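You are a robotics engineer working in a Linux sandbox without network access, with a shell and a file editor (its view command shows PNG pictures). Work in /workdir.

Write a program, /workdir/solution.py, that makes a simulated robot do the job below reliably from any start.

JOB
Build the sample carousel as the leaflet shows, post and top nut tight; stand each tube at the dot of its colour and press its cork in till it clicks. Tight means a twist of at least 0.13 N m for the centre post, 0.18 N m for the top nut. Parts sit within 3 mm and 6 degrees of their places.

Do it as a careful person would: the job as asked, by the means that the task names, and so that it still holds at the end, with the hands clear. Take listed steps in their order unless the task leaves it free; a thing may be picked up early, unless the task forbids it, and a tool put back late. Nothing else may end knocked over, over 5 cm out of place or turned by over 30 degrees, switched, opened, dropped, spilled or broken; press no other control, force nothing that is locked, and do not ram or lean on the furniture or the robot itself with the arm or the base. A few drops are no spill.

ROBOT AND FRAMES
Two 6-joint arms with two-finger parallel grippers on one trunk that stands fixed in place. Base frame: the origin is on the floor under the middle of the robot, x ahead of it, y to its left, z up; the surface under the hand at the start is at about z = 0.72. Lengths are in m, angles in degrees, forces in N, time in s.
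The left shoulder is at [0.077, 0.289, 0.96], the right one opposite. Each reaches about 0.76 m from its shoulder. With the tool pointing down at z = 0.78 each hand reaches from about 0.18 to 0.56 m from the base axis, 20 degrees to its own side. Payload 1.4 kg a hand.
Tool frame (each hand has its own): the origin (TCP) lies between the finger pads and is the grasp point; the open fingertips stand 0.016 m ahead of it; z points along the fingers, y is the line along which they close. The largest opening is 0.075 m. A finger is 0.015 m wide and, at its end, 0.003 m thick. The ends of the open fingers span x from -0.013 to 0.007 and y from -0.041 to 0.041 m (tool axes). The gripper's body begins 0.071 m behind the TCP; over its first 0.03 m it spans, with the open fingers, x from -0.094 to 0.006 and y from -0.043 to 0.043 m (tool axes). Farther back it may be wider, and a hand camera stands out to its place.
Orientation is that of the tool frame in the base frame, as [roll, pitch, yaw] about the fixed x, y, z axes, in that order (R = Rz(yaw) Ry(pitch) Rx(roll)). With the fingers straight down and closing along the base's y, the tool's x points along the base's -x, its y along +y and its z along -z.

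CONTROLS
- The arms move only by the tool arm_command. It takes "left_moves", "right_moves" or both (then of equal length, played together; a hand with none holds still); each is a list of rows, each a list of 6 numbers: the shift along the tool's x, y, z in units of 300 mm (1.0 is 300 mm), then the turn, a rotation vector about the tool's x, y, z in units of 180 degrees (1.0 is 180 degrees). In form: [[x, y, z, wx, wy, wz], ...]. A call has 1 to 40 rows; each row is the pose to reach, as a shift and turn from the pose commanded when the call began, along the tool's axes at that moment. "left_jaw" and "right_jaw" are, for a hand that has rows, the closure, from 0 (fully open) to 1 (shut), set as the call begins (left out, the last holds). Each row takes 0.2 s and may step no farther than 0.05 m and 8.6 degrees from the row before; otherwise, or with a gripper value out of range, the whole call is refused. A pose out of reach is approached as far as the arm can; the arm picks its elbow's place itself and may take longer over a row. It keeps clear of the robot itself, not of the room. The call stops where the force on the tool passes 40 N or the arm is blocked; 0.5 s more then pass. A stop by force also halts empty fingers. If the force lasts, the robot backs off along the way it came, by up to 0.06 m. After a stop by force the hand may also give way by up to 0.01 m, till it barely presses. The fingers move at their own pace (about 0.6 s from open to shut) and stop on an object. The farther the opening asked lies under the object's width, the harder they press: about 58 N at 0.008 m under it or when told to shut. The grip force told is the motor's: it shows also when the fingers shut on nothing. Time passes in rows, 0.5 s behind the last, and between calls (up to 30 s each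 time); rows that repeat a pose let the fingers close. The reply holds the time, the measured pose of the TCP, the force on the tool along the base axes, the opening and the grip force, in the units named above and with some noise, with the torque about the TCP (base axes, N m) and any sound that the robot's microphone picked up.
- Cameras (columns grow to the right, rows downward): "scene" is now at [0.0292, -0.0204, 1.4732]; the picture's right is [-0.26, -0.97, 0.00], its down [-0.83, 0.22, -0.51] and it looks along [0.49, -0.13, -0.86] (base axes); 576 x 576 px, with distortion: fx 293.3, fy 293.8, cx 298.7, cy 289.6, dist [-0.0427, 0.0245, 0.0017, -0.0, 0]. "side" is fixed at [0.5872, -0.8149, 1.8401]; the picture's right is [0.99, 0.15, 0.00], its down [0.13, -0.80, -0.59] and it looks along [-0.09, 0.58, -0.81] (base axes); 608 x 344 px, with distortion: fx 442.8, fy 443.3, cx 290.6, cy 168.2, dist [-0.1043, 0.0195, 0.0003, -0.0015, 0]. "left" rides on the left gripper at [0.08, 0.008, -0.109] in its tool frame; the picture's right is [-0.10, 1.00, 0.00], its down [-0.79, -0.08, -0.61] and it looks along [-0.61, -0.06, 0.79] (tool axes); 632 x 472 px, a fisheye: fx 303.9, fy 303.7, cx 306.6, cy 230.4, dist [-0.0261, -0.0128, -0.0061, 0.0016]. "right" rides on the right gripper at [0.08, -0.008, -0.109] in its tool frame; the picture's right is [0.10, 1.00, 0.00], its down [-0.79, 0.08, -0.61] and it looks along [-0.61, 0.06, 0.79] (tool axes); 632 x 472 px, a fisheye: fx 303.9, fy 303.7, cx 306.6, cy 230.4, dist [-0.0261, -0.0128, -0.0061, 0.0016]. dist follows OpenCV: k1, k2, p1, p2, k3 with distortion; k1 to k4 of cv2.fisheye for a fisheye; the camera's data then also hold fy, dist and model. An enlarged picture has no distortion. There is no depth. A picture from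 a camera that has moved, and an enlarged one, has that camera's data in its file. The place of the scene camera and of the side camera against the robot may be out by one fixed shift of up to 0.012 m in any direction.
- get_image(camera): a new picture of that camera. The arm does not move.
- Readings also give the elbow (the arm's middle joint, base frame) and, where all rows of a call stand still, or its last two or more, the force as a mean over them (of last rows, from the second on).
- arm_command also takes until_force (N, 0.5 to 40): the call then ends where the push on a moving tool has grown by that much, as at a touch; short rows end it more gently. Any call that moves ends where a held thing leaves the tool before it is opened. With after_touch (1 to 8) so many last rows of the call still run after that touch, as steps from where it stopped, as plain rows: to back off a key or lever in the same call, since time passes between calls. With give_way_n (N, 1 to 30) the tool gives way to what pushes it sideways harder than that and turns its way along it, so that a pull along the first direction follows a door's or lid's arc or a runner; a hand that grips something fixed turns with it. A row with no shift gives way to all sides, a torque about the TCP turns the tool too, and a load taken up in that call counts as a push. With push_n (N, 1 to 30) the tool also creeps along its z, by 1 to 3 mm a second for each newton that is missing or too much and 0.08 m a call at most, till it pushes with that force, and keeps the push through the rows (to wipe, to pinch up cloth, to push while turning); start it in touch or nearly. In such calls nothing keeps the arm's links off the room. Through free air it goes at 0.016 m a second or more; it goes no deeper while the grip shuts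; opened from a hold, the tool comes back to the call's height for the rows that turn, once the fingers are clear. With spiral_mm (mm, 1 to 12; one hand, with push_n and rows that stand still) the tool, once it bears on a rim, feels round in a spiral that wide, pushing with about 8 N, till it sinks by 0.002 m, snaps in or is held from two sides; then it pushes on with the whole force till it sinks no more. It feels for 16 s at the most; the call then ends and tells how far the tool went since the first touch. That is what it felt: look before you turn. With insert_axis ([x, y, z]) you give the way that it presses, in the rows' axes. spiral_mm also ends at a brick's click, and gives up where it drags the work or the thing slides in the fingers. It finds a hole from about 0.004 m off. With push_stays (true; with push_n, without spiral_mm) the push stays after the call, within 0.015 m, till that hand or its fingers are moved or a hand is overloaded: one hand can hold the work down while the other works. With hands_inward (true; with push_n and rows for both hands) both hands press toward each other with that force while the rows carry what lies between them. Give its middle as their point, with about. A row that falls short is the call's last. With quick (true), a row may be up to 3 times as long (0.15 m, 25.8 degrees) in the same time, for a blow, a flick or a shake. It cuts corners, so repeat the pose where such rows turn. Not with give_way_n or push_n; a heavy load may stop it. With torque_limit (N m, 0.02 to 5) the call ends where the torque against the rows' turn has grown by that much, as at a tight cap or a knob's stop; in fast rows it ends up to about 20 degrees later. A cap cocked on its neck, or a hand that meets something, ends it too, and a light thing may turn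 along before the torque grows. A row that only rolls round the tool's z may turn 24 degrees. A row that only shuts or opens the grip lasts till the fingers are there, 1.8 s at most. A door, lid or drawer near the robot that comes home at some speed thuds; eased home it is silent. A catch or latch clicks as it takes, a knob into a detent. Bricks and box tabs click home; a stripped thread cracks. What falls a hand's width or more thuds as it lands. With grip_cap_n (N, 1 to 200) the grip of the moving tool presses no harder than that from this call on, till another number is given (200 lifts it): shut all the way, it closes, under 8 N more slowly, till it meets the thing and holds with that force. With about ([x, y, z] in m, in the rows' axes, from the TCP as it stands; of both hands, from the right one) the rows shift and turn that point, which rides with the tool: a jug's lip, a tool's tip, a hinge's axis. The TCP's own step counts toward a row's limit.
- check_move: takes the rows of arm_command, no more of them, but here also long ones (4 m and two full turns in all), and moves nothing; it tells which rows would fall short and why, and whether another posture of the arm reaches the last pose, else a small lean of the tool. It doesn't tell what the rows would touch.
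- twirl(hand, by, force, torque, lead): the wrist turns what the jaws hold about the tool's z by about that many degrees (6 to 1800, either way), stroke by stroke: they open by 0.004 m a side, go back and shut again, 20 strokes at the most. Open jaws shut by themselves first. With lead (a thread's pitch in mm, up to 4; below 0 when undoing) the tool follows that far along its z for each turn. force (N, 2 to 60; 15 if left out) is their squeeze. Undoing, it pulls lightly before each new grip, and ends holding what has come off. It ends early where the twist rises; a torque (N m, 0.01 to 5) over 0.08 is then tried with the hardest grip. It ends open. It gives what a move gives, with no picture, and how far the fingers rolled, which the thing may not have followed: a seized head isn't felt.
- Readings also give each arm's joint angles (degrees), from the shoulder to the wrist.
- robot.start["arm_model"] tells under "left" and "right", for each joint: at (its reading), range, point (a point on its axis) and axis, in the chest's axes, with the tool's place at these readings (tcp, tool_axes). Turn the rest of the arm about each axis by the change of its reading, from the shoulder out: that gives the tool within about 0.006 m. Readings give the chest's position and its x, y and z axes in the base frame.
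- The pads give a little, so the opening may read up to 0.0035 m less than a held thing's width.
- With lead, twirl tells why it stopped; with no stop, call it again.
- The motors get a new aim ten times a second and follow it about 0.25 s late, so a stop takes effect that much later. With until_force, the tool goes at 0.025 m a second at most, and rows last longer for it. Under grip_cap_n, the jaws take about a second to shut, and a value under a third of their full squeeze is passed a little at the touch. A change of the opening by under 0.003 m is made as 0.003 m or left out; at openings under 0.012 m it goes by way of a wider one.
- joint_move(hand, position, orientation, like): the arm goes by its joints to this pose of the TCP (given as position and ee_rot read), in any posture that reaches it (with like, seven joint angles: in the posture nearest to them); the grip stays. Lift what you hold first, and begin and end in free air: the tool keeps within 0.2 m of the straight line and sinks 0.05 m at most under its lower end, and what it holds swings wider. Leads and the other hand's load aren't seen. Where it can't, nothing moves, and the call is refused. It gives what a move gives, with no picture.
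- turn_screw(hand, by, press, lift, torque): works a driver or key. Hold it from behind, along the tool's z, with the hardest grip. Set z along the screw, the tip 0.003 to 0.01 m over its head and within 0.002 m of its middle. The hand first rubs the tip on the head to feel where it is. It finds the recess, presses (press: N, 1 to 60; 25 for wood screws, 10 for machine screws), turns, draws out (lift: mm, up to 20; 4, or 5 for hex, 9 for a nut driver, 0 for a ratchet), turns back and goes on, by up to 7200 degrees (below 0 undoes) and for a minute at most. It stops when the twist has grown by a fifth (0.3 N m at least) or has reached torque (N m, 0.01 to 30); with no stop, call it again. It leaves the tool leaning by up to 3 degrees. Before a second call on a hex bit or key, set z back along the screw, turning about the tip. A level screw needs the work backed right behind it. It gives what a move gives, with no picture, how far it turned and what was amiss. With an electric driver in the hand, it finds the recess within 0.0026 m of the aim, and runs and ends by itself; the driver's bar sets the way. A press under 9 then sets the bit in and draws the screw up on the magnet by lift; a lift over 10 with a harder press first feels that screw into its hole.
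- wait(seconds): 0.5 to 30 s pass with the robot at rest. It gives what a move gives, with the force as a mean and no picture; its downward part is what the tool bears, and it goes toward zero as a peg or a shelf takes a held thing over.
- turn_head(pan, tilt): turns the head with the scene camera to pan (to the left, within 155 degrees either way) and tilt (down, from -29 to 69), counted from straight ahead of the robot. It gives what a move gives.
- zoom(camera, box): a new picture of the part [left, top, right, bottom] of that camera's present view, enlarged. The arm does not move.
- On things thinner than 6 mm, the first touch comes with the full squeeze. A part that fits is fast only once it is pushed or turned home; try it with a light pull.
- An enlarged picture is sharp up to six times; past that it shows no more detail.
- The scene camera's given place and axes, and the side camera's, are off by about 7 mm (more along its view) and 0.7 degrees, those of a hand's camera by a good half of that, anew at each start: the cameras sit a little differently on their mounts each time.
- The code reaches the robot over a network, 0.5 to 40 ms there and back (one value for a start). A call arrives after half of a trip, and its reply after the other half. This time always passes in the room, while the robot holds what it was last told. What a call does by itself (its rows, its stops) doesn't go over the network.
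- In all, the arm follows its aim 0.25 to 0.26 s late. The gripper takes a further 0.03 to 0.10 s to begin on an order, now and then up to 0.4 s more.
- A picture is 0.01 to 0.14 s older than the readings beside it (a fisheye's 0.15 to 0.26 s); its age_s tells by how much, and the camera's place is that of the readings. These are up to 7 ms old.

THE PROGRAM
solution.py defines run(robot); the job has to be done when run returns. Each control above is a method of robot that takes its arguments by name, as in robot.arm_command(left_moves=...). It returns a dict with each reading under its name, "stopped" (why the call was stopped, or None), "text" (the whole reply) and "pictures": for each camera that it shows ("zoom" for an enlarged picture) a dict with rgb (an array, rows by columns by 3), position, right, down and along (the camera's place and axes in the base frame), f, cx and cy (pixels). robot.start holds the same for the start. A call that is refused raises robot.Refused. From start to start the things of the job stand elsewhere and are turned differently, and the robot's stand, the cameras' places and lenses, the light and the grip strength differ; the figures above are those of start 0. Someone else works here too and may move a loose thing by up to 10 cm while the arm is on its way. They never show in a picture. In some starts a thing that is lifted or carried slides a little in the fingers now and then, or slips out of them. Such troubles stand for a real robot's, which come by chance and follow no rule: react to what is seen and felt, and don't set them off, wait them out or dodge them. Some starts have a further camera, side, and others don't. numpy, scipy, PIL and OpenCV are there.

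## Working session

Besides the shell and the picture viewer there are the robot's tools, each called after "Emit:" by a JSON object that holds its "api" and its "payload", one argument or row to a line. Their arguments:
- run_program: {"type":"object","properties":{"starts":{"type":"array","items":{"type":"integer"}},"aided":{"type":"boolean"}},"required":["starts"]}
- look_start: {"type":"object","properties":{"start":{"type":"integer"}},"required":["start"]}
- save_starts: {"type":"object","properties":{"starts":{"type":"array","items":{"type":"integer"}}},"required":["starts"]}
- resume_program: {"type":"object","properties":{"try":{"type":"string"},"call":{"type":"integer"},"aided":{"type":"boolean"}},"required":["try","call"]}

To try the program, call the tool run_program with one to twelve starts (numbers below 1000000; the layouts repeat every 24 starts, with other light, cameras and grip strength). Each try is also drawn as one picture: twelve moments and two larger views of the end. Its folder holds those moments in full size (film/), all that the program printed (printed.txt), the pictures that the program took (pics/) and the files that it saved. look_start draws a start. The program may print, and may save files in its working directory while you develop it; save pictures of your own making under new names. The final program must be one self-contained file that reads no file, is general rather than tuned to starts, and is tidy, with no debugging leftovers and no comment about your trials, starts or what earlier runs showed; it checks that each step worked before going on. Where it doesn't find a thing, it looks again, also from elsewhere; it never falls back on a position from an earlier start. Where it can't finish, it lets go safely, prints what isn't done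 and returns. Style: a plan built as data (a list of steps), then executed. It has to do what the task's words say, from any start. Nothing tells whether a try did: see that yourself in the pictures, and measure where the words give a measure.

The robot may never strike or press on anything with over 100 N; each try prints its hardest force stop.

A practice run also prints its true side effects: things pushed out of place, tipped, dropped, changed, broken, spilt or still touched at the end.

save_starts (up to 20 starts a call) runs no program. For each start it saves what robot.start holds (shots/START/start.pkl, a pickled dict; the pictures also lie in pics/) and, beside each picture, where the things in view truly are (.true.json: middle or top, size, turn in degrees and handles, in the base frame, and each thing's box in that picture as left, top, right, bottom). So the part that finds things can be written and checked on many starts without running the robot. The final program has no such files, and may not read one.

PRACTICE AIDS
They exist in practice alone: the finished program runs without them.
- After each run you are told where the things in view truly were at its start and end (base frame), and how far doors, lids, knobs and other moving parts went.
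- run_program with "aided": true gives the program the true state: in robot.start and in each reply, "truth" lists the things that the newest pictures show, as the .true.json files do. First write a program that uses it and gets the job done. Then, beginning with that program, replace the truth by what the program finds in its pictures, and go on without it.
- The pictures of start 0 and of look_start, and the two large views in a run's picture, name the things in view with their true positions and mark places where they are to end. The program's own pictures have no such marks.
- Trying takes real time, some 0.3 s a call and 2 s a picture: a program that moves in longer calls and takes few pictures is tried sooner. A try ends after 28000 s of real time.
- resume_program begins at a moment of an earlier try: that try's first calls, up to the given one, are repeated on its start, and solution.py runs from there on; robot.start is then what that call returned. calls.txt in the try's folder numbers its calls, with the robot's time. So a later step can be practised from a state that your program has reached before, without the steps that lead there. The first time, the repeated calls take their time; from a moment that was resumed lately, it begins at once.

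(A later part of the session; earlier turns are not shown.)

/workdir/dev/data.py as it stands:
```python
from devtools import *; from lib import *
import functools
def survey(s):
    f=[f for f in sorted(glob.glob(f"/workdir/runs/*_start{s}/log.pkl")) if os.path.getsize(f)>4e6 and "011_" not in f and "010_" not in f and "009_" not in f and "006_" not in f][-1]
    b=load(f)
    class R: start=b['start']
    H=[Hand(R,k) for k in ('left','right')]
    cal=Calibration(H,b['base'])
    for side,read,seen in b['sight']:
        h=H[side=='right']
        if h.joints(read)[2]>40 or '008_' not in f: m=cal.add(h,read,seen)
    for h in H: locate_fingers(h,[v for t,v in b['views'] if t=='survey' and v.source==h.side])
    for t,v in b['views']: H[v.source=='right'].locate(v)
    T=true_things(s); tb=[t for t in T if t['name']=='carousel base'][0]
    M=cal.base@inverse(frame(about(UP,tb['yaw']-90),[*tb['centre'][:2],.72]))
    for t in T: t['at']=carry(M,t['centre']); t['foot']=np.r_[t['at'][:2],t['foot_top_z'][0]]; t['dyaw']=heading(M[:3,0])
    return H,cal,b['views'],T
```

```bash
cd /workdir; cat src/50_looking.py src/60_handling.py
```

```text
# ---------------------------------------------------------------------------
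# Getting to know the table
# ---------------------------------------------------------------------------

# x, y (to the hand's own side), z, azimuth (likewise) and lean of the tool for the wide views
LOOKOUTS = ((0.27, 0.26, 1.0, 0, 6), (0.36, 0.26, 1.04, 0, 18), (0.42, 0.21, 1.04, -30, 12),
            (0.42, 0.11, 1.05, 10, 22), (0.31, 0.08, 1.0, 0, 6))


def lookouts(world, hand, aside=0.0):
    """Takes the hand to each of the lookouts that it can reach, shifted outward by `aside`."""
    for x, y, z, azimuth, lean in LOOKOUTS:
        for more in (0, 4, 8, 12):
            pose = frame(tool_axes(azimuth * hand.sign, lean + more), [x, (y + aside) * hand.sign, z])
            if hand.slack(hand.posture(pose)) > 5 and world.way(hand, pose, FULL_OPENING):
                world.travel(hand, pose, FULL_OPENING)
                yield
                break


def find_base(world):
    for hand in world.hands:
        pose = spot_base(hand.look())
        if pose is not None:
            return pose
    for hand in world.hands:
        for _ in lookouts(world, hand):
            pose = spot_base(hand.look())
            if pose is not None:
                return pose
    raise Trouble("the carousel's base is not to be seen")


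def telling_viewpoint(world, hand, calibration):
    """The free viewpoint of the base that would improve the arm's calibration most."""
    target, options = calibration.base[:3, 3] + BASE_TOP * UP, []
    for turn, lean, roll, distance in itertools.product(range(-60, 61, 20), range(0, 51, 10), (-50, 0, 50),
                                                        (0.27, 0.32, 0.38)):
        pose = viewpoint(hand, target, tool_axes(hand.bearing(target) + turn, lean, roll), distance, 14)
        if length(pose[:2, 3]) < length(target[:2]) - 0.03 and pose[2, 3] > world.floor + 0.03:
            read = hand.to_read(pose)
            if hand.slack(hand.joints(read)) > 9:
                options.append((calibration.news(hand, read), pose))
    for _, pose in sorted(options, key=lambda option: -option[0]):
        if world.clearance(hand, [pose], FULL_OPENING) > 0.005 and world.way(hand, pose, FULL_OPENING):
            return pose
    raise Trouble(f"the {hand.side} hand finds no place from which to look at the base")


def calibrate(world):
    """Calibrates both arms on the base and takes the wide views."""
    calibration, views = Calibration(world.hands, find_base(world)), []

    def measure(hand, margin):
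        view = hand.look(BASE.hull(calibration.base, margin))
        sighting = sight_base(view)
        if sighting is not None:
            calibration.add(hand, view.read, sighting)
        return sighting is not None

    for hand in world.hands:
        seen = 0
        for attempt in range(12):
            world.travel(hand, telling_viewpoint(world, hand, calibration), FULL_OPENING)
            seen += measure(hand, 0.005 if seen > 1 else 0.02 + 0.005 * attempt)
            if seen == 7:
                break
        else:
            raise Trouble(f"the {hand.side} camera does not see the base well")
        own = []
        for _ in lookouts(world, hand):
            own.append(hand.look())
            if own[-1].shows(own[-1].project(ring(DOT_CIRCLE, BASE_TOP, 7, calibration.base[:3, 3]))).all():
                measure(hand, 0.005)
        locate_fingers(hand, own)
        views += [(hand, view) for view in own]
    for hand, view in views:
        hand.locate(view)
    world.things.append(Thing("base", BASE, calibration.base, placed=True))
    return [view for _, view in views]


def take_stock(world, views):
    """Finds all loose parts in the wide views. Those that have not moved keep their closer measured poses."""
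    survey = Survey(views, world.get("base").pose)
    built = [thing for thing in world.things if thing.placed]
    wanted = {name: kind.count - sum(thing.kind == name for thing in built) for name, kind in KINDS.items()}
    known = [thing for thing in world.things if thing.examined and not thing.placed]
    world.things = list(built)
    for thing, _ in survey.find(wanted, built, world.may_lie, world.misses):
        same = [old for old in known if old.kind == thing.kind and length(old.place - thing.place) < 0.008]
        world.things.append(same[0] if same else thing)
    world.clutter = survey.clutter(world.things)
    world.fence(survey.table_yaw())
    world.bare = np.r_[world.bare, survey.bare(world.things)]


def go_and_see(world, target):
    """Takes a hand to where it has a good view of a point."""
    for hand in sorted(world.hands, key=lambda hand: length(hand.root - target)):
        for lean, turn, distance in itertools.product((15, 0, 30, 45, -15), (0, -30, 30), (0.28, 0.34, 0.4)):
            pose = viewpoint(hand, target, tool_axes(hand.bearing(target) + turn, lean), distance, 18)
            if hand.slack(hand.posture(pose)) > 6:
                if world.clearance(hand, [pose], FULL_OPENING) > 0.01 and world.way(hand, pose, FULL_OPENING):
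                    world.travel(hand, pose, FULL_OPENING)
                    return hand
    raise Trouble("no hand gets a free view")


def recognise(world, hand, thing, guesses):
    """Looks for a resting part near the guessed poses. Notes where it is, and tells its pose as this hand sees it."""
    for radius in (0.012, 0.025):
        view = hand.look(np.concatenate([thing.shape.hull(guess, radius) for guess in guesses]))
        pose, share = sight(thing.shape, guesses, view, radius, partial(doubt_at_rest, thing.shape), world.resting(thing))
        thing.examined = share > 0.25
        if thing.examined:
            like = max(guesses, key=lambda guess: guess[:3, 2] @ pose[:3, 2])
            thing.pose = shifted(pose, (like[2, 3] - pose[2, 3]) * UP)
            return pose
    world.misses.append((thing.kind, thing.place))
    raise Trouble(f"the {thing.kind} is not where it was")


def examine(world, thing):
    """A closer look at a part that may lie: the wide views do not tell its ends apart."""
    kind = KINDS[thing.kind]
    middle = carry(thing.pose, kind.middle * UP)
    recognise(world, go_and_see(world, middle), thing, [thing.pose] + resting_poses(kind, middle, 10))


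def in_the_way(world, hand, view, *ignore):
    """The things that may hide others in a view."""
    held = [Thing(hand.load.kind, hand.load.shape, view.tool @ hand.load_pose)] if hand.load else []
    return world.resting(*ignore) + held


def by_colour(base, view, others):
    """Of the base's seven poses that look alike but for the dots' colours, the one that the view shows."""
    dots = carry(base, ring(DOT_CIRCLE, BASE_TOP, 7))
    pixels = view.project(dots)
    shown = view.shows(pixels, 4) & ~gripper_hides(view, dots)
    for other in others:
        shown &= ~other.shape.hides(other.pose, dots, view.camera[:3, 3], 0.003)
    hues = hue_saturation(sample(view.smooth(3), pixels))[0]
    misses = [np.abs(wrap(hues - np.roll(list(HUES.values()), step)))[shown].clip(0, 40).sum() + 25 * bool(step)
              for step in range(7)]
    return base @ frame(about(UP, np.argmin(misses) * 360 / 7))


def carousel(world):
    """The base and, once it is on, the disc; and their common shape."""
    fixed = [thing for thing in world.things if thing.placed and thing.shape in (BASE, DISC)]
    return fixed, Stack([(thing.shape, inverse(fixed[0].pose) @ thing.pose) for thing in fixed])


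def move_carousel(world, pose):
    """Notes a new pose of the base; all that is built so far goes with it."""
    before = world.get("base").pose
    turn = about(UP, heading(pose[:3, 0]) - heading(before[:3, 0]))
    for thing in world.things:
        if thing.placed:
            thing.pose = shifted(turned(thing.pose, turn, before[:3, 3]), pose[:3, 3] - before[:3, 3])


def see_carousel(world, hand, radius=0.008):
    """Measures where the carousel stands, and tells the view."""
    base, (fixed, stack) = world.get("base"), carousel(world)
    view = hand.look(np.concatenate([thing.shape.hull(thing.pose, radius / 2) for thing in world.things if thing.placed]))
    others = in_the_way(world, hand, view, *fixed)
    for yaws, reach in (([0], radius), (range(-24, 25, 4), radius), (range(-24, 25, 6), 2.5 * radius)):
        guesses = [base.pose @ frame(about(UP, yaw)) for yaw in yaws]
        pose, share = sight(stack, guesses, view, reach, lambda _: [0.005] * 3 + [0.004, 0.004, 0.1], others)
        if share > 0.5:
            move_carousel(world, pose)
            move_carousel(world, by_colour(base.pose, view, in_the_way(world, hand, view, base)))
            return view
    raise Trouble("the carousel is not where it was")


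def look_again(world, aside):
    """Finds the carousel and the loose parts anew."""
    world.floor = OVER_ALL
    views = [hand.look() for hand in world.hands for _ in lookouts(world, hand, aside)]
    base = world.get("base")
    move_carousel(world, search(carousel(world)[1], base.pose, views, 0.11)[0])
    see_carousel(world, go_and_see(world, base.place + 0.04 * UP), 0.014)
    take_stock(world, views)


# ---------------------------------------------------------------------------
# Choosing grips
# ---------------------------------------------------------------------------

LEANS = (0, 8, 16, 24, 32, 40, 48, 56, 60, 64, 68, 72, 76, 84, 92, 100, 110, 120,
         -8, -16, -24, -32, -44, -52, -60, -68, -76, -84, -92, -100, -110, -120)
WORKING_LEANS = (0, 8, 16, 24, 32, 40)
GOOD_HOLD = 15


@dataclass(frozen=True)
class Grip:
    """A point of the pads, `ahead` of the TCP, meets the part's axis at `height`, where the part is `width` wide."""

    height: float
    ahead: float
    width: float
    force: float

    @property
    def opening(self):
        return self.width + 0.011

    def pose(self, part, azimuth, lean):
        """The tool's pose on a part; azimuth and lean count in the part's frame."""
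        axes = tool_axes(azimuth, lean)
        return part @ frame(axes, self.height * UP - self.ahead * axes[:, 2])


GRIPS = {POST: Grip(0.040, 0.009, 0.022, 40), DISC: Grip(0.015, 0.009, 0.021, 40), NUT: Grip(0.0235, 0.005, 0.030, 34),
         TUBE: Grip(0.079, 0.009, 0.025, 30), CORK: Grip(0.019, 0.005, 0.030, 40)}


@dataclass(frozen=True)
class Hold:
    hand: Hand
    lean: float
    azimuth: float
    mark: float


def headroom(shape):
    """How far over a grip the fingertips are well clear of the part."""
    return shape.height - GRIPS[shape].height + 0.03


def comfort(world, hand, thing, pose, lift=0.0):
    """A mark for a tool pose on a part, from the room around it and in the joints; -inf if it will not do."""
    if pose[2, 2] > -0.3 or hand.slack(hand.joints(pose)) < -5:
        return -math.inf
    poses = [pose, shifted(pose, max(lift, headroom(thing.shape)) * UP)]
    postures = [hand.posture(at) for at in poses]
    slack = min(map(hand.slack, postures))
    room = world.clearance(hand, poses, GRIPS[thing.shape].opening, [thing], postures=postures) if slack > 4 else 0.0
    if room < 0.003:
        return -math.inf
    joints = postures[0]
    wrist_play = math.exp(-((180 - joints[1:4].sum()) / 8) ** 2)  # a wrist that hangs straight down is loose
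    return min(room, 0.012) * 1000 + min(slack, 15) / 2 - abs(joints[5]) / 30 + 12 * (-pose[2, 2] - 1) - 3 * wrist_play


def best_hold(world, hand, thing, pose, lean, lift=0.0):
    """The best way for a hand to hold a part that is at a pose, with a given lean."""
    azimuths = heading(-pose[2]) + np.arange(0, 360, 10)
    marks = [comfort(world, hand, thing, GRIPS[thing.shape].pose(pose, azimuth, lean), lift) for azimuth in azimuths]
    return Hold(hand, lean, azimuths[np.argmax(marks)], max(marks))


class Station:
    """A pose at which a part is taken or left."""

    def __init__(self, world, thing, pose, leans=LEANS, lift=0.0):
        self.world, self.pose, self.leans = world, pose, leans
        self.hold = lru_cache(None)(lambda hand, lean: best_hold(world, hand, thing, pose, lean, lift))

    def link(self, other):
        """A good hold here that also serves at the other station, with the worse of both marks."""
        best = Hold(None, 0, 0, -math.inf)
        for lean, hand in itertools.product(self.leans, self.world.hands):
            if best.mark < GOOD_HOLD and lean in other.leans:
                hold = self.hold(hand, lean)
                if hold.mark > best.mark and other.hold(hand, lean).mark > best.mark:
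                    best = replace(hold, mark=min(hold.mark, other.hold(hand, lean).mark))
        return best


def free_spots(world, thing):
    """Places on the bare table with room for the part, the roomiest first."""
    points = np.c_[world.bare, np.full(len(world.bare), TABLE + 0.02)]
    room = world.apart(np.c_[points, np.zeros(len(points))], [thing]) - thing.shape.radius
    spots = []
    for i in np.argsort(-room):
        if room[i] > 0.02 and all(length(points[i] - spot) > 0.04 for spot in spots):
            spots.append(points[i])
    return spots


def next_move(world, thing, seat):
    """How to take a part, and the station to which: its seat, or else one from which it gets there in two or three."""
    here = Station(world, thing, thing.pose)
    direct = here.link(seat)
    if direct.mark > 4:
        return direct, seat
    kind, spots = KINDS[thing.kind], free_spots(world, thing)
    standing = [Station(world, thing, resting_poses(kind, spot)[0]) for spot in spots]

    def onward(start):
        marks = ((min(start.link(then).mark, seat.link(then).mark), then) for then in standing if seat.link(then).hand)
        return best_of(marks, 9)

    def options():
        yield direct.mark + 3, seat
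        yield onward(here)
        for spot in () if thing.upright else spots[:6]:
            for pose in resting_poses(kind, spot, 30)[1:]:
                via = Station(world, thing, pose)
                if world.apart(thing.balls(pose), [thing]).min() > 0.015 and here.link(via).hand:
                    yield min(here.link(via).mark, onward(via)[0]) - 2, via

    mark, station = best_of(options(), min(4.0, here.link(here).mark - 2))
    if mark == -math.inf:
        raise Trouble(f"no grip takes the {thing.kind} toward its place")
    return here.link(station), station


# ---------------------------------------------------------------------------
# Taking a part, and putting it down
# ---------------------------------------------------------------------------

def load_pose(hand):
    return hand.pose @ hand.load_pose


def carrying(hand, goal, azimuth):
    """The tool's pose in which the load has its foot at the goal and stands along its axis."""
    held = hand.load_pose[:3, 2]
    axes = tool_axes(azimuth, math.degrees(math.atan2(-held[0], -held[2])))
    axes = aligning(axes @ held, UP) @ axes
    return goal @ frame(axes, -axes @ hand.load_pose[:3, 3])


def see_load(hand):
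    """Measures how the load sits in the fingers, where it may have slid or swung."""
    shape, held = hand.load.shape, hand.load_pose
    view = hand.look(np.r_[shape.hull(load_pose(hand), 0.006), shape.hull(shifted(load_pose(hand), -0.015 * UP))])
    down, pivot = -view.tool[2, :3] * [1, 0, 1], GRIPS[shape].ahead * UP
    guesses = [view.tool @ turned(shifted(held, slide * down), about([0, 1, 0], swing), pivot)
               for swing in (0, -7, 7, -14, 14) for slide in (0, -0.004, 0.004, 0.008, 0.012, 0.016, 0.02)]
    doubt = [0.002] * 3 + [0.03, 0.03, 0.05 if shape is DISC else 1e-6]
    pose, share = sight(shape, guesses, view, 0.004, lambda _: doubt)
    if share < 0.25:
        raise Trouble(f"the {hand.load.kind} does not sit in the fingers as it should")
    hand.load_pose = inverse(view.tool) @ pose


def reach_down(hand, pose):
    """Lowers the open fingers from over a part to their grip on it."""
    hand.anchor()
    hand.follow([shifted(pose, (hand.pose[2, 3] - pose[2, 3] - 0.008) * UP), shifted(pose, 0.006 * UP)])
    hand.slide(pose, 0.003)
    hand.settle(pose, 0.0015)


def close_on(hand, thing):
    grip = GRIPS[thing.shape]
    hand.jaws(0, grip_cap_n=grip.force)
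    if not -0.004 < hand.opening - grip.width < 0.002:
        raise Trouble(f"the fingers missed the {thing.kind}")


def lift_clear(world, hand, least=0.0):
    """Raises the hand straight up until its load is clear of what it stood in."""
    load = load_pose(hand)
    for height in np.arange(least, 0.11, 0.01):
        if world.apart(hand.load.balls(shifted(load, (height - 0.012) * UP))).min() > 0.003:
            break
    hand.rise(height)


def pick(world, thing, hold):
    """Takes a part and lifts it; False if a closer look shows that the hold does not serve."""
    hand, grip = hold.hand, GRIPS[thing.shape]
    world.travel(hand, shifted(grip.pose(thing.pose, hold.azimuth, hold.lean), headroom(thing.shape) * UP), grip.opening)
    seen = recognise(world, hand, thing, [thing.pose])
    if comfort(world, hand, thing, grip.pose(thing.pose, hold.azimuth, hold.lean)) == -math.inf:
        return False
    reach_down(hand, grip.pose(seen, hold.azimuth, hold.lean))
    close_on(hand, thing)
    hand.load, hand.load_pose = thing, inverse(hand.pose) @ seen
    lift_clear(world, hand, 0.04)
    see_load(hand)
    return True


def let_go(hand):
    """Opens the fingers and takes them straight up off the part."""
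    thing, hand.load = hand.load, None
    hand.jaws(GRIPS[thing.shape].opening)
    hand.rise(headroom(thing.shape))


def put_down(world, hand, goal, azimuth):
    """Leaves the load on the table."""
    world.travel(hand, shifted(carrying(hand, goal, azimuth), 0.03 * UP))
    see_load(hand)
    pose = carrying(hand, goal, azimuth)
    hand.slide(shifted(pose, 0.01 * UP))
    hand.anchor()
    hand.follow([pose], 4.5, 0.004)
    hand.follow([shifted(pose, (hand.pose[2, 3] - pose[2, 3]) * UP)], 1)
    left = load_pose(hand)
    hand.load.pose = frame(aligning(left[:3, 2], goal[:3, 2]) @ left[:3, :3], np.r_[left[:2, 3], goal[2, 3]])
    let_go(hand)


def relay(world, thing, hold, station):
    if pick(world, thing, hold):
        put_down(world, hold.hand, station.pose, station.hold(hold.hand, hold.lean).azimuth)


def fetch(world, thing, seat, lift):
    """Takes a part in a grip that serves at its seat, by way of other places if need be; tells the hold there."""
    if thing.kind in world.may_lie and not thing.examined:
        examine(world, thing)
    for _ in range(6):
        final = Station(world, thing, seat, WORKING_LEANS, lift)
        hold, station = next_move(world, thing, final)
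        if station is not final:
            relay(world, thing, hold, station)
        elif pick(world, thing, hold):
            return final.hold(hold.hand, hold.lean)
    raise Trouble(f"the {thing.kind} does not get to its place")


def hemmed_in(world, cork, pose):
    """Whether a cork at a pose would be hard to take once the tubes stand in the carousel."""
    later = copy.copy(world)
    later.things = [thing for thing in world.things if thing.shape is CORK]
    later.things.append(Thing("carousel", FINISHED_CAROUSEL, world.get("base").pose))
    station = Station(later, cork, pose)
    return station.link(station).mark < 6


def make_room(world):
    """Moves the corks that the finished carousel would hem in to roomier places."""
    for cork in world.loose("cork"):
        if hemmed_in(world, cork, cork.pose):
            here = Station(world, cork, cork.pose)
            stations = (Station(world, cork, resting_poses(KINDS["cork"], spot)[0]) for spot in free_spots(world, cork))
            _, station = best_of(((here.link(there).mark, there) for there in stations
                                  if not hemmed_in(world, cork, there.pose)), 9)
            if station:
                relay(world, cork, here.link(station), station)
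```

```bash
cd /workdir; cat src/70_assembly.py src/80_plan.py; cat dev/full.py dev/harness.py dev/common.py build.py dev/ed.py dev/t22.py
```

```text
# ---------------------------------------------------------------------------
# Fitting the parts together
# ---------------------------------------------------------------------------

PROBES = [np.zeros(3)] * 3 + list(ring(0.0015, 0, 4))
SCREW_PUSH = 12
CORK_PUSHES = (16, 22, 25, 28, 31, 34)


@dataclass(frozen=True)
class Seat:
    """Where a part belongs on another one.

    `catches` are the heights over the seat at which its foot has to find a hole or a stud, from the top down;
    `rest` is the most by which it may stay over the seat when it has found them all.
    """

    on: str
    place: tuple
    catches: tuple
    rest: float

    def pose(self, world):
        return world.get(self.on).pose @ frame(p=self.place)


SEATS = {"post": Seat("base", (0, 0, 0.0206), (0.0114,), 0.006),
         "disc": Seat("base", (0, 0, 0.0706), (0.027,), 0.002),
         "nut": Seat("base", (0, 0, 0.0886), (0.009,), 0.007),
         **{f"{colour} tube": Seat("base", tuple(place), (0.0666, 0.01), 0.003)
            for colour, place in zip(COLOURS, ring(POCKET_CIRCLE, 0.01, 7))}}


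def cork_seat(tube):
    return Seat(tube, (0, 0, 0.083), (0.012,), 0.007)


def see_on_carousel(world, hand, view, thing, guess, heights=(0.0,)):
    """The pose of a part, held or not, that is at one of several heights over a guess."""
    others = world.resting(thing) if thing is hand.load else in_the_way(world, hand, view, thing)
    doubt = [0.001, 0.001, 0.002, 0.015, 0.015, 0.05 if thing.shape is DISC else 1e-6]
    pose, share = sight(thing.shape, [shifted(guess, z * UP) for z in heights], view, 0.003, lambda _: doubt, others)
    if share < 0.25:
        raise Trouble(f"the {thing.kind} is not where it should be")
    return pose


def work_in(hand, seat, azimuth, catch, guide=None):
    """Takes the load's foot past a height over its seat at which it may catch, and tries around if it does.

    A load that passes through a hole at the height `guide` is swung about it.
    """
    def go(height, push):
        foot = height * UP + correction
        axes = None if guide is None else aligning(UP, unit(guide * UP - foot))
        hand.follow([carrying(hand, seat @ frame(axes, foot), azimuth)], push, 0.004)
        return carry(inverse(seat), load_pose(hand)[:3, 3])

    correction = np.zeros(3)
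    for probe in PROBES:
        go(catch + 0.004, 0)
        offset = go(catch - 0.007, 2)
        if offset[2] < catch - 0.0035:
            return True
        go(catch + 0.011, 0)
        correction = ((correction + probe - offset) * [1, 1, 0]).clip(-0.003, 0.003)
    return False


def holes_over_pockets(world, hand, seat, lift):
    """The best of the azimuths at which the held disc's holes are over the base's pockets."""
    azimuths = np.arange(7) * 360 / 7 - heading((inverse(seat) @ carrying(hand, seat, 0) @ hand.load_pose)[:3, 0])
    return max(azimuths, key=lambda azimuth: comfort(world, hand, hand.load, carrying(hand, seat, azimuth), lift))


def bring_home(world, thing, seat):
    """Fetches a part and lowers it into its seat; tells the hand, which still holds it, and its azimuth."""
    lift = seat.catches[0] + 0.024
    hold = fetch(world, thing, seat.pose(world), lift)
    hand, azimuth = hold.hand, hold.azimuth
    for _ in range(4):
        if thing.shape is DISC:
            azimuth = holes_over_pockets(world, hand, seat.pose(world), lift)
        world.travel(hand, shifted(carrying(hand, seat.pose(world), azimuth), lift * UP))
        see_load(hand)
        view = see_carousel(world, hand)
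        if thing.shape is CORK:
            tube = world.get(seat.on)
            tube.pose = see_on_carousel(world, hand, view, tube, tube.pose)
        goal = seat.pose(world)
        if thing.shape is DISC:
            azimuth -= wrap(heading((inverse(goal) @ carrying(hand, goal, azimuth) @ hand.load_pose)[:3, 0]), 360 / 7)
        hand.slide(shifted(carrying(hand, goal, azimuth), (lift - 0.012) * UP), 0.005)
        hand.anchor()
        if all(work_in(hand, goal, azimuth, catch, guide) for catch, guide in zip(seat.catches, (None,) + seat.catches)):
            hand.follow([carrying(hand, goal, azimuth)], 3, 0.005)
            view = see_carousel(world, hand)
            pose = see_on_carousel(world, hand, view, thing, load_pose(hand), (0, -0.004, 0.004, -0.008, 0.008))
            offset = carry(inverse(seat.pose(world)), pose[:3, 3])
            if offset[2] < seat.rest and length(offset[:2]) < 0.003:
                thing.pose, hand.load_pose = pose, inverse(hand.pose) @ pose
                return hand, azimuth
        hand.follow([shifted(carrying(hand, goal, azimuth), lift * UP)])
    raise Trouble(f"the {thing.kind} does not go in")


def set_in_place(world, kind):
    thing = world.get(kind)
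    hand, azimuth = bring_home(world, thing, SEATS[kind])
    hand.follow([carrying(hand, frame(SEATS[kind].pose(world)[:3, :3], thing.place), azimuth)], 0)
    thing.placed = True
    let_go(hand)
    thing.pose = see_on_carousel(world, hand, see_carousel(world, hand), thing, thing.pose)


def press_cork(world, tube):
    """Presses a cork into a tube, harder and harder until it clicks."""
    corks = world.loose("cork")
    if not corks:
        raise Trouble("no further cork is to be seen")
    cork, seat = max(corks, key=lambda thing: length(thing.place - world.get("base").place)), cork_seat(tube)
    hand, azimuth = bring_home(world, cork, seat)
    pose, hand.heard = carrying(hand, seat.pose(world), azimuth), ""
    for push in CORK_PUSHES:
        hand.follow([pose], push, 0.008)
        hand.pause()
        if hand.heard:
            break
    hand.follow([pose], 0)
    if not hand.heard:
        raise Trouble(f"the cork of the {tube} does not click")
    cork.pose, cork.placed = seat.pose(world), True
    let_go(hand)


def longest_stroke(world, thing):
    """Hand and tool poses of the longest clockwise turn that a hand can give a standing part."""
    options = []
    for hand, lean in itertools.product(world.hands, WORKING_LEANS[1:]):
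        azimuths = hand.bearing(thing.place) + np.arange(100, -101, -10)
        poses = [GRIPS[thing.shape].pose(frame(p=thing.place), azimuth, lean) for azimuth in azimuths]
        for good, run in itertools.groupby(poses, lambda pose: comfort(world, hand, thing, pose) > 5):
            run = list(run)
            if good and len(run) > 3:
                options.append((10 * len(run) - 2 * lean, hand, [shifted(pose, -thing.place) for pose in run]))
    if not options:
        raise Trouble(f"no hand can turn the {thing.kind}")
    return max(options, key=lambda option: option[0])[1:]


def turn_once(hand, thing, arc, twist):
    """One stroke along the poses of an arc, pressing down so that the base stays; True if it met the twist."""
    close_on(hand, thing)
    hand.follow(arc[:1], SCREW_PUSH)
    at, resisted = 0, 0
    while at < len(arc) - 1 and resisted < 2:
        ahead = arc[at + 1:at + (2 if resisted else 4)]
        hand.follow(ahead, SCREW_PUSH, turn=5.1)
        at += len(ahead)
        resisted = resisted + 1 if hand.torque[2] > twist else 0
    hand.follow([arc[at]], 0)
    hand.jaws(GRIPS[thing.shape].opening)
    if resisted < 2:
        hand.follow(arc[at - 1::-1], step=0.03, turn=8.4)
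    return resisted == 2


def tighten(world, kind, twist):
    """Screws a part down in strokes until it sits on its seat and resists with more than the twist."""
    thing, seat = world.get(kind), SEATS[kind]
    hand, arc = longest_stroke(world, thing)
    hover, tight = headroom(thing.shape) * UP, False
    for _ in range(14):
        world.travel(hand, shifted(arc[0], thing.place + hover), GRIPS[thing.shape].opening)
        thing.pose = see_on_carousel(world, hand, see_carousel(world, hand), thing, thing.pose, (0, -0.002))
        if tight and thing.place[2] - seat.pose(world)[2, 3] < 0.001:
            return
        poses = [shifted(pose, np.r_[seat.pose(world)[:2, 3], thing.place[2]]) for pose in arc]
        reach_down(hand, poses[0])
        tight = any(turn_once(hand, thing, poses, twist) for _ in range(4))
        hand.rise(hover[2])
    raise Trouble(f"the {kind} does not get tight")


# ---------------------------------------------------------------------------
# The plan
# ---------------------------------------------------------------------------

ATTEMPTS = 5


@dataclass(frozen=True)
class Step:
    """Steps of one stage may be done in any order."""

    stage: int
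    text: str
    part: str
    action: callable


def make_plan(world):
    def reach(colour):
        places = [thing.place for thing in world.things if thing.kind == f"{colour} tube"]
        return min((length(place - hand.root) for place in places for hand in world.hands), default=1.0)

    tubes = [f"{colour} tube" for colour in sorted(COLOURS, key=reach)]
    return [Step(0, "make room around the base", "cork", make_room),
            Step(1, "stand the post on the base's stud", "post", partial(set_in_place, kind="post")),
            Step(2, "tighten the post", "post", partial(tighten, kind="post", twist=0.24)),
            Step(3, "slide the disc onto the post", "disc", partial(set_in_place, kind="disc")),
            Step(4, "set the top nut on the post", "nut", partial(set_in_place, kind="nut")),
            Step(5, "tighten the top nut", "nut", partial(tighten, kind="nut", twist=0.28)),
            *[Step(6, f"stand the {tube} at its dot", tube, partial(set_in_place, kind=tube)) for tube in tubes],
            *[Step(7, f"press a cork into the {tube}", "cork", partial(press_cork, tube=tube)) for tube in tubes]]


def free_hand(world, hand):
    """Leaves a hand empty and open above the things: what it still holds goes onto the table."""
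    hand.pause()
    thing = hand.load
    if thing and hand.opening > GRIPS[thing.shape].width / 2:
        lift_clear(world, hand, 0.01)
        held = hand.load_pose[:3, 2]
        lean = math.degrees(math.atan2(-held[0], -held[2]))
        poses = [pose for spot in free_spots(world, thing)[:8] for pose in resting_poses(KINDS[thing.kind], spot, 45)]
        options = [(best_hold(world, hand, thing, pose, lean), pose) for pose in poses]
        hold, pose = max(options, key=lambda option: option[0].mark + 20 * option[1][2, 2])
        put_down(world, hand, pose, hold.azimuth)
    elif gap(hand.pose, parking(hand))[0] > 0.03:
        if thing:
            world.things.remove(thing)
        hand.load = None
        hand.jaws(max(hand.opening + 0.008, 0.036))
        hand.rise(max(0.0, OVER_ALL - hand.pose[2, 3]))


def recover(world, step, attempt):
    world.may_lie.add(step.part)
    for hand in world.hands:
        free_hand(world, hand)
    look_again(world, (0.0, 0.05, -0.04)[attempt % 3])


def execute(world, plan):
    """Works off the plan, and takes each step out of it once it is done and checked."""
    failures = dict.fromkeys(plan, 0)
    upset = None
    while plan and failures[plan[0]] < ATTEMPTS:
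        step = plan[0]
        try:
            if upset:
                recover(world, upset, sum(failures.values()))
            upset = step
            step.action(world)
            upset = None
            print("done:", plan.pop(0).text)
        except Trouble as trouble:
            print(f"trouble with '{step.text}': {trouble}")
            failures[step] += 1
            plan.sort(key=lambda other: (other.stage, failures[other] // 2))


def run(robot):
    world = World([Hand(robot, side) for side in ("left", "right")])
    plan = make_plan(world)
    try:
        take_stock(world, calibrate(world))
        plan = make_plan(world)
        execute(world, plan)
    except (Trouble, robot.Refused) as trouble:
        print("giving up:", trouble)
    for hand in world.hands:
        try:
            if plan:
                free_hand(world, hand)
            world.park(hand)
        except (Trouble, robot.Refused) as trouble:
            print(f"the {hand.side} hand stays where it is: {trouble}")
    for step in plan:
        print("not done:", step.text)
def logged(name,describe,owner=None):
    f=getattr(owner,name) if owner else globals()[name]
    def g(*a,**k):
        say(' [%d] %s %s'%(SPY.n,name,describe(*a,**k))); return f(*a,**k)
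    if owner: setattr(owner,name,g)
    else: globals()[name]=g
mm=lambda p:(np.asarray(p)*1e3).round().astype(int)
logged('pick',lambda W,t,h:'%s at %s axis %s: %s lean %d az %d mark %.0f'%(t.kind,mm(t.place),t.pose[:3,2].round(2),h.hand.side,h.lean,h.azimuth,h.mark))
logged('put_down',lambda W,h,goal,az:'at %s axis %s az %d'%(mm(goal[:3,3]),goal[:3,2].round(2),az))
logged('work_in',lambda h,seat,az,catch,guide=None:'catch %.4f az %.0f'%(catch,az))
logged('turn_once',lambda h,t,arc,tw:'%s %d'%(h.side,len(arc)))
logged('look_again',lambda W,a:''); logged('free_hand',lambda W,h:h.side+' %.4f'%h.opening); logged('let_go',lambda h:''); logged('examine',lambda W,t:'')
_move=World.move
def move(self,hand,goal,opening=None):
    t0=time.process_time(); _move(self,hand,goal,opening); say('  [%d] moved %s to %s off %.1f mm %.1f deg F %s w %.1f cpu %.1f'%(SPY.n,hand.side,mm(goal[:3,3]),gap(hand.pose,goal)[0]*1e3,gap(hand.pose,goal)[1],hand.force.round(),hand.opening*1e3,time.process_time()-t0))
World.move=move
_close=close_on
def close_on(h,t):
    try: _close(h,t)
    finally: say('  [%d] closed w %.1f g %.0f'%(SPY.n,h.opening*1e3,h.reply[h.side+'_grasp_force']))
_find=Survey.find
def find(self,wanted,others,may_lie,misses):
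    r=_find(self,wanted,others,may_lie,misses); say('  found',', '.join('%s %d %s%s'%(t.kind[:3],m*100,mm(t.place[:2]),'' if t.upright else ' lying') for t,m in r)); return r
Survey.find=find
_stock=take_stock
def take_stock(W,views):
    os.makedirs('sv',exist_ok=True); dump(dict(cal=[(h.side,r,s) for h,r,s in CAL.sightings] if 'CAL' in globals() else None,start=SPY.start,views=views,base=W.get('base').pose,things=W.things,misses=W.misses,may_lie=W.may_lie),'sv/%04d.pkl'%SPY.n); _stock(W,views)
_print=print
def print(*a,**k):
    if 'file' not in k:
        _print('>> [%d]'%SPY.n,*a,file=LOG)
        if a[0]=='done:': return
        SAID.append(0)
        if len(SAID)>5 and a[0]!='left:': return
        a=[str(x)[-110:] for x in a]
    _print(*a,**k)
SAID=[]
def run(robot):
    W,todo=begin(robot)
    try:
        if todo is None: take_stock(W,calibrate(W))
        plan=make_plan(W)
        if todo is not None: plan=sorted([s for s in plan if s.text in todo],key=lambda s:todo.index(s.text))
        def saving(s):
            def act(W):
                save(W,s.text[:5]+s.text[-12:],[p.text for p in plan])
                try: s.action(W)
                except Trouble: save(W,'trouble',[p.text for p in plan]); raise
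            return replace(s,action=act)
        plan=[saving(s) for s in plan]
        execute(W,plan)
        for h in W.hands:
            if plan: free_hand(W,h)
            W.park(h)
        save(W,'end',[]); print('left:',len(plan))
    except Exception:
        traceback.print_exc(file=LOG); print('left:','crash',traceback.format_exc())
import pickle, time, sys, traceback
sys.path.insert(0,'/workdir/dev')
from devtools import *
class Spy:
    def __init__(s,robot,n=0): s._r=robot; s.n=n; s.start=robot.start; s.Refused=robot.Refused; s.last=robot.start
    def __getattr__(s,k):
        f=getattr(s._r,k)
        def g(**kw):
            r=f(**kw); s.n+=1
            if 'time_s' in r and 'left_position' in r: s.last=r
            x={a:b for a,b in r.items() if not a.startswith(('left_','right_','chest','head','time_s','text','pictures','left joints','right joints','stops so')) and b}
            if x: say('  [%d %s] !! %s'%(s.n,k,x))
            return r
        return g
def say(*a): print(*a,file=LOG)
SPY=None; VIEWS=[]
_look=Hand.look
def look(self,points=None):
    v=_look(self,points); v.call=SPY.n; return v
Hand.look=look
def overlay(v,shape,pose,others,name):
    im=v.rgb[...,::-1].copy()
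    for u in seen_outline(shape,pose,v,others)[1]: cv2.circle(im,tuple((u*16).round().astype(int).tolist()),16,(0,255,0),-1,cv2.LINE_AA,4)
    os.makedirs('ov',exist_ok=True); cv2.imwrite(f'ov/{name}.jpg',im)
_sight=sight
def sight(shape,guesses,view,radius,doubt,others=()):
    p,share=_sight(shape,guesses,view,radius,doubt,others)
    if SPY and hasattr(view,'call'):
        nm=[k for k,v in globals().items() if isinstance(v,Shape) and v==shape and k.isupper()]; nm=(nm[0] if nm else 'STACK')+'_'+sys._getframe(1).f_code.co_name.replace('see_','')[:5]
        overlay(view,shape,p,others,'%04d_%s'%(view.call,nm)); d=twist_of(inverse(guesses[0])@p)*np.repeat([1e3,57.3],3)
        say('  [%d] fit %s %.2f at %s moved %s'%(view.call,nm,share,(p[:3,3]*1e3).round(1),d.round(1)))
        os.makedirs('sg',exist_ok=True); dump(dict(shape=shape,guesses=guesses,view=view,radius=radius,doubt=doubt(guesses[0]),others=[copy.copy(o) for o in others],pose=p,share=share),'sg/%04d_%s.pkl'%(view.call,nm))
    return p,share
def save(world,tag,extra=None):
    rob=[h.robot for h in world.hands]
    for h in world.hands: h.robot=None
    st=dict(n=SPY.n,hands=[{k:v for k,v in h.__dict__.items()} for h in world.hands],world={k:v for k,v in world.__dict__.items() if k not in ('hands','parked_balls')},extra=extra,t=SPY.last['time_s'])
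    os.makedirs('st',exist_ok=True); dump(st,'st/%04d_%s.pkl'%(SPY.n,tag.replace(' ','_')))
    for h,r in zip(world.hands,rob): h.robot=r
    say('== %s: call %d, t %.0f, real %.0f, cpu %.0f'%(tag,SPY.n,SPY.last['time_s'],time.time()-T0,time.process_time()))
def begin(robot):
    global SPY,T0
    T0=time.time()
    if robot.start.get('time_s',1)==0:
        SPY=Spy(robot); return World([Hand(SPY,s) for s in ('left','right')]),None
    st=load(open('/workdir/dev/resume.txt').read().strip(),globals()); SPY=Spy(robot,st['n'])
    hands=[]
    for d in st['hands']:
        h=object.__new__(Hand); h.__dict__.update(d); h.robot=SPY; hands.append(h)
    W=World(hands); W.__dict__.update(st['world'])
    for t in W.things: t.shape=BASE if t.kind=='base' else KINDS[t.kind].shape
    for h in hands:
        if h.load: h.load.shape=KINDS[h.load.kind].shape
    return W,st['extra']
_add=Calibration.add
def add(self,hand,read,s):
    global CAL; CAL=self
    pred=twist_of(inverse(self.base)@self.effect(hand,read)[1]@s)*np.repeat([1e3,57.3],3)
    m=_add(self,hand,read,s); say('  cal',hand.side,hand.joints(read).round(),'pred',pred.round(1),'miss %.1f'%max(m)); return m
Calibration.add=add

def state(h,tag=''):
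    P=h.pose; say('  [%d] %-10s t %.1f at %s az %.1f lean %.1f F %s T %s w %.4f g %.0f'%(SPY.n,tag,h.reply['time_s'],(P[:3,3]*1e3).round(1),heading(np.cross(P[:3,1],UP)),math.degrees(math.acos(-P[2,2])),h.force.round(1),h.torque.round(2),h.opening,h.reply[h.side+'_grasp_force']))
def text(h): say('     TEXT',' | '.join(l for l in h.reply['text'].split('\n') if not l.startswith(('left_','right_','chest','head','time_s'))),[k for k in h.reply if not k.startswith(('left_','right_','chest','head','time_s','text','pictures','stopped'))])
def snap(h,name,pts=None):
    v=h.look(pts); os.makedirs('ov',exist_ok=True); cv2.imwrite('ov/%04d_%s.jpg'%(SPY.n,name),v.rgb[...,::-1]); return v
_follow=Hand.follow
def follow(self,poses,push=0.0,*a,**k):
    _follow(self,poses,push,*a,**k)
    if VERBOSE: say('  [%d] push %g miss %s turn %s Fz %.1f Tz %.2f w %.1f'%(SPY.n,push,((self.pose-poses[-1])[:3,3]*1e3).round(1),(rotvec(self.pose[:3,:3]@poses[-1][:3,:3].T)*57.3).round(1),self.force[2],self.torque[2],self.opening*1e3))
Hand.follow=follow; VERBOSE=True
def rel(W,pose): 
    r=inverse(W.get('base').pose)@pose; return '%s tilt %s yaw %.1f'%((r[:3,3]*1e3).round(1),(r[:2,2]*57.3).round(1),wrap(heading(r[:3,0]),360/7))
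"""python3 build.py [devfile] : concatenates src/*.py into lib (dev/lib.py) and solution.py (+ dev tail)"""
import glob,sys
src=''.join(open(f).read() for f in sorted(glob.glob('/workdir/src/*.py')))
open('/workdir/dev/lib.py','w').write(src)
if len(sys.argv)>1:
    if sys.argv[1]=='final': open('/workdir/solution.py','w').write(src)
    else: open('/workdir/solution.py','w').write(src+''.join('\n\n'+open(f).read() for f in sys.argv[1:]))
def sub(f,a,b,n=1):
    f='/workdir/'+f; s=open(f).read(); assert s.count(a)>=1,(f,a)
    if n: assert s.count(a)==n,(f,a,s.count(a))
    open(f,'w').write(s.replace(a,b))
def between(f,a,b,new):
    f='/workdir/'+f; s=open(f).read(); i=s.index(a); j=s.index(b,i) if b else len(s); open(f,'w').write(s[:i]+new+s[j:])
"""planning only: do grips exist for all parts?"""
from devtools import *; from lib import *; import time
def truew(s):
    from t15 import kind
    class R: start=pickle.load(open(f'/workdir/shots/{s}/start.pkl','rb'))
    W=World([Hand(R,k) for k in ('left','right')]); T=true_things(s)
    for t in T:
        k=kind(t); sh=BASE if k=='base' else KINDS[k].shape
        Rm=about(UP,t['yaw']-90)
        if k=='post' and t['tilt']>45:
            Rm=about(UP,t['yaw']+FLIP)@about([0,1,0],90); P=frame(Rm,t['centre']-Rm[:,2]*.0385)
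        else: P=frame(Rm,[*t['centre'][:2],t['foot_top_z'][0]])
        W.things.append(Thing(k,sh,P,k=='base'))
    b=W.get('base').place; yaw=-45 if abs(wrap(heading(W.get('disc').place-b)+90))>25 or W.get('orange tube').place[0]>.6 else 0
    rk=np.array([t.place for t in W.things if t.shape is TUBE and t.place[2]>.722])
    u=rk[:,:2]-rk[:,:2].mean(0); yaw=min((0,-45),key=lambda a:np.ptp(np.array([t.place for t in W.things])@toward(a)))
    cl=[p[:2]+.02*(i*toward(yaw)+j*toward(yaw+90))[:2] for p in rk for i in (-1,0,1) for j in(-1,0,1)]
    W.clutter=np.c_[cl,np.full(len(cl),.014),np.full(len(cl),.752)]; W.fence(yaw)
    g=np.mgrid[0:1:.009,-.7:.8:.009].reshape(2,-1).T; D=ring(1.,0,36)[:,:2]
    W.bare=g[(g@D.T<np.max([D@t.place[:2] for t in W.things],axis=0)).all(1)]
    return W
FLIP=int(os.environ.get('FLIP',0))
def getw(s):
    if s>=100: return truew(s-100)
    W=load(f'w/{s}.pkl')
    for t in W.things: t.shape=BASE if t.kind=='base' else KINDS[t.kind].shape
    for h in W.hands: h.reply=dict(h.reply)
    return W
def at(h,pose):
    r=h.to_read(pose); h.reply[h.side+'_position']=r[:3,3]; h.reply[h.side+'_ee_rot']=Rotation.from_matrix(r[:3,:3]).as_euler('xyz',degrees=True)
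def go(W,h,pose,op):
    at(W.other(h),parking(W.other(h)))
    w=W.way(h,pose,op)
    if not w and os.environ.get('WHY'):
        from t23 import parts,fmt
        print('NOWAY',h.side,'load' if h.load else '',h.pose[:3,3].round(3),fmt(parts(W,h,h.pose,op,(),True)),'->',pose[:3,3].round(3),fmt(parts(W,h,pose,op,(),True)))
    at(h,pose); return '' if w else 'NOWAY'
def sim(W,t,seat):
    out=''; lift=seat.catches[0]+.024
    for i in range(4):
        final=Station(W,t,seat.pose(W),WORKING_LEANS,lift)
        try: hold,st=next_move(W,t,final)
        except Trouble:
            if os.environ.get('WHY'):
                from t23 import why; print('at',t.place.round(3)); why(W,t,top=3); print('seat',seat.pose(W)[:3,3].round(3)); why(W,t,seat.pose(W),top=4)
            return out+'FAIL'
        h=hold.hand; g=GRIPS[t.shape]; P=g.pose(t.pose,hold.azimuth,hold.lean)
        out+=go(W,h,shifted(P,headroom(t.shape)*UP),g.opening); h.load,h.load_pose=t,inverse(P)@t.pose; at(h,shifted(P,.04*UP))
        then=st.hold(h,hold.lean); Q=carrying(h,st.pose,then.azimuth); out+=go(W,h,shifted(Q,(lift if st is final else .03)*UP),g.width); h.load=None
        t.pose=st.pose; at(h,shifted(Q,headroom(t.shape)*UP)); out+='%s%d:%d'%(h.side[0],hold.lean,hold.mark)+('' if st is final else '>' if t.upright else '~')
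        if st is final: t.placed=True; return out
    return out+'LOOP'
if __name__=='__main__':
  for s in map(int,sys.argv[1:]):
    W=getw(s); t0=time.time(); out=[]
    for h in W.hands: at(h,parking(h))
    for st in make_plan(W):
        if st.action is make_room:
            import lib
            def rl(W,t,hold,station): out.append('room %s%d:%d'%(hold.hand.side[0],hold.lean,hold.mark)); t.pose=station.pose
            lib.relay=rl; make_room(W); continue
        k=st.action.keywords
        try:
            if st.action.func is set_in_place: out.append(k['kind'][:3]+' '+sim(W,W.get(k['kind']),SEATS[k['kind']]))
            elif st.action.func is tighten: h,arc=longest_stroke(W,W.get(k['kind'])); out.append('[%s%d %d]'%(h.side[0],round(math.degrees(math.acos(-arc[0][2,2]))),10*len(arc)-10))
            else:
                if not W.loose('cork'): W.things.append(Thing('cork',CORK,spare)); W.loose('cork')
                spare=min(W.loose('cork'),key=lambda t:length(t.place-W.get('base').place)).pose if len(W.loose('cork'))>2 else spare
                c=max([t for t in W.things if t.kind=='cork' and not t.placed],key=lambda t:length(t.place-W.get('base').place)); out.append(sim(W,c,cork_seat(k['tube'])))
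        except Trouble as e: out.append('TROUBLE %s'%e)
    print(s,' '.join(out),'bare %d'%len(W.bare),'%.0fs'%(time.time()-t0),flush=True)
```

```bash
cd /workdir; cat dev/t23.py dev/devtools.py dev/show.sh; cat dev/t15.py | head -40; ls runs | tail -20; ls runs/025_start57; df -h /workdir | tail -1
```

```text
from t22 import *
def parts(W,h,P,op,ign=(),load=False):
    j=h.posture(P); B=arm_balls(h,P,j,gripper_balls(op))
    if load and h.load: B=np.r_[B,h.load.balls(P@h.load_pose)]
    c,r=B[:,:3],B[:,3]
    leeway = np.interp(c[:, 2] - TABLE, [0.02, 0.08, 0.3, 0.34], [0.025, 0.06, 0.06, 0.09])
    lim = np.maximum(W.extent + leeway[:, None], np.max([W.directions @ hand.root[:2] for hand in W.hands], axis=0)+.08)-c[:,:2]@W.directions.T-r[:,None]
    i,d=np.unravel_index(lim.argmin(),lim.shape); o=W.parked_balls[W.other(h)]; ap=W.apart(B,ign)
    return dict(slack=h.slack(j)-1,floor=(c[:,2]-TABLE+GRAZE-r).min()*1e3,apart=ap.min()*1e3,fence=lim.min()*1e3,plate=(np.linalg.norm(c - c.clip(*SHOULDER_PLATE), axis=1) - 0.005 - r).min()*1e3,other=((np.linalg.norm(c[:,None]-o[:,:3],axis=2)-B[:,3:]-o[:,3]).min()-.02)*1e3),'dir %d z %.2f ball %d/%d j %s'%(heading(W.directions[d]),c[i,2],i,ap.argmin(),j.round())
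def fmt(p): return ' '.join('%s %.0f'%kv for kv in p[0].items() if kv[1]<12)+' '+p[1]
def why(W,t,pose=None,top=6):
    pose=t.pose if pose is None else pose; out=[]
    for h in W.hands:
      for lean in LEANS:
        best=None
        for az in heading(-pose[2])+np.arange(0,360,10):
            P=GRIPS[t.shape].pose(pose,az,lean)
            if P[2,2]>-.3 or h.slack(h.joints(P))<-25: continue
            p=min((parts(W,h,Q,GRIPS[t.shape].opening,[t]) for Q in (P,shifted(P,headroom(t.shape)*UP))),key=lambda p:min(p[0].values()))
            m=min(p[0].values())
            if best is None or m>best[0]: best=(m,h.side,lean,round(az),fmt(p))
        if best: out.append(best)
    for o in sorted(out,reverse=True)[:top]: print('  ',*o[1:])
if __name__=='__main__':
  for a in sys.argv[1:]:
    s,k=a.split(':'); W=getw(int(s)); t=W.get(k.replace('_',' ')); b=W.get('base')
    print(a,'base',b.place.round(3),k,t.place.round(3),t.pose[:3,2].round(2)); why(W,t)
import pickle, sys, os, cv2, numpy as np, json, glob
np.set_printoptions(precision=4,suppress=True,linewidth=160)
class _Log:
    def write(s,t):
        with open('dev.log','a') as f: f.write(t)
    def flush(s): pass
LOG=_Log()
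class _P(pickle.Pickler):
    def persistent_id(s,o):
        if isinstance(o,np.ndarray) and o.dtype==np.uint8 and o.ndim==3: return ('png',cv2.imencode('.png',o)[1].tobytes())
        if type(o).__name__ in ('View','Thing','Shape','Plan','Stack'): return ('obj',type(o).__name__,id(o),{k:v for k,v in o.__dict__.items() if k not in ('edge_fields','tints','smoothed')})
        return None
def dump(o,path):
    with open(path,'wb') as f: _P(f).dump(o)
def load(path,ns=None):
    if ns is None:
        import lib; ns=lib.__dict__
    memo={}
    class U(pickle.Unpickler):
        def persistent_load(s,p):
            if p[0]=='png': return cv2.imdecode(np.frombuffer(p[1],np.uint8),1)
            if p[2] not in memo:
                o=object.__new__(ns[p[1]]); o.__dict__.update(p[3]); p[1]=='View' and o.__dict__.update(edge_fields={},smoothed={}); p[1]=='Shape' and o.__dict__.setdefault('holes',()); memo[p[2]]=o
            return memo[p[2]]
    with open(path,'rb') as f: return U(f).load()
def true_things(s):
    th={}
    for f in glob.glob(f'/workdir/shots/{s%24}/pics/*.true.json'):
        for t in json.load(open(f))['things']: th[(t['name'],tuple(t['centre']))]=t
    return list(th.values())
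#!/bin/bash
# show.sh run from to : log lines between two call numbers
awk -v a=$2 -v b=$3 '{ if (match($0,/\[[0-9]+/)) n=substr($0,RSTART+1,RLENGTH-1)+0; if ($0 ~ /^==/ || $0 ~ /^  found/) n=last; last=n; if (n>=a && n<=b) print }' /workdir/runs/$1/dev.log | grep -v "  cal " | cut -c1-${4:-150}
from data import *; import time,sys,copy
NAMES={'mint':'green','chamomile':'yellow','hibiscus':'red','lavender':'purple','marigold':'orange','cornflower':'blue','rose':'pink'}
def kind(t):
    n=t['name']; w=n.split()
    return NAMES[w[0]]+' tube' if w[0] in NAMES else w[-1]
if __name__=='__main__':
  for s in map(int,sys.argv[1:]):
    H,cal,V,T=survey(s); t0=time.time()
    S=Survey([v for t,v in V if t=='survey'],cal.base); base=Thing('base',BASE,cal.base,True)
    F=S.find({n:k.count+1 for n,k in KINDS.items()},[base],{'post'},[]); out=[]; cnt={}; th_=[base]
    for th,m in F:
        cnt[th.kind]=cnt.get(th.kind,0)+1
        mid=carry(th.pose,UP*th.shape.height/2); d=min(length((mid-t['at'])[:2]) for t in T if kind(t)==th.kind)*1e3
        if cnt[th.kind]>KINDS[th.kind].count: out.append('(%s %d)'%(th.kind[:3],m*100) if m>.1 else '')
        else:
            th_.append(th)
            if th.kind!='cork' or cnt['cork']==7: out.append('%s %d%s'%(th.kind[:3],m*100,'!%d'%d if d>7 and th.kind!='cork' else ''))
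    print(s,' '.join(o for o in out if o),'%.0fs'%(time.time()-t0),flush=True)
    W=World(H); W.things=th_; W.clutter=S.clutter(th_); W.fence(S.table_yaw()); print("   yaw %.1f"%S.table_yaw(),T[0]["dyaw"]); W.bare=S.bare(th_)
    for h in H: h.robot=None; h.reply={k:v for k,v in h.reply.items() if k!='pictures'}
    os.makedirs('w',exist_ok=True); dump(W,f'w/{s}.pkl')
016_start15
017_start15
018_start15
019_start15
020_start15
021_start15
022_start15
023_start15
024_start24
024_start27
024_start33
024_start39
025_start25
025_start26
025_start29
025_start48
025_start51
025_start57
026_start29
027_start51
calls.txt
dev.log
film
film.png
ov
pics
printed.txt
sg
solution.py
st
sv
/dev/vda        252G  4.4G   77G   6% /
```

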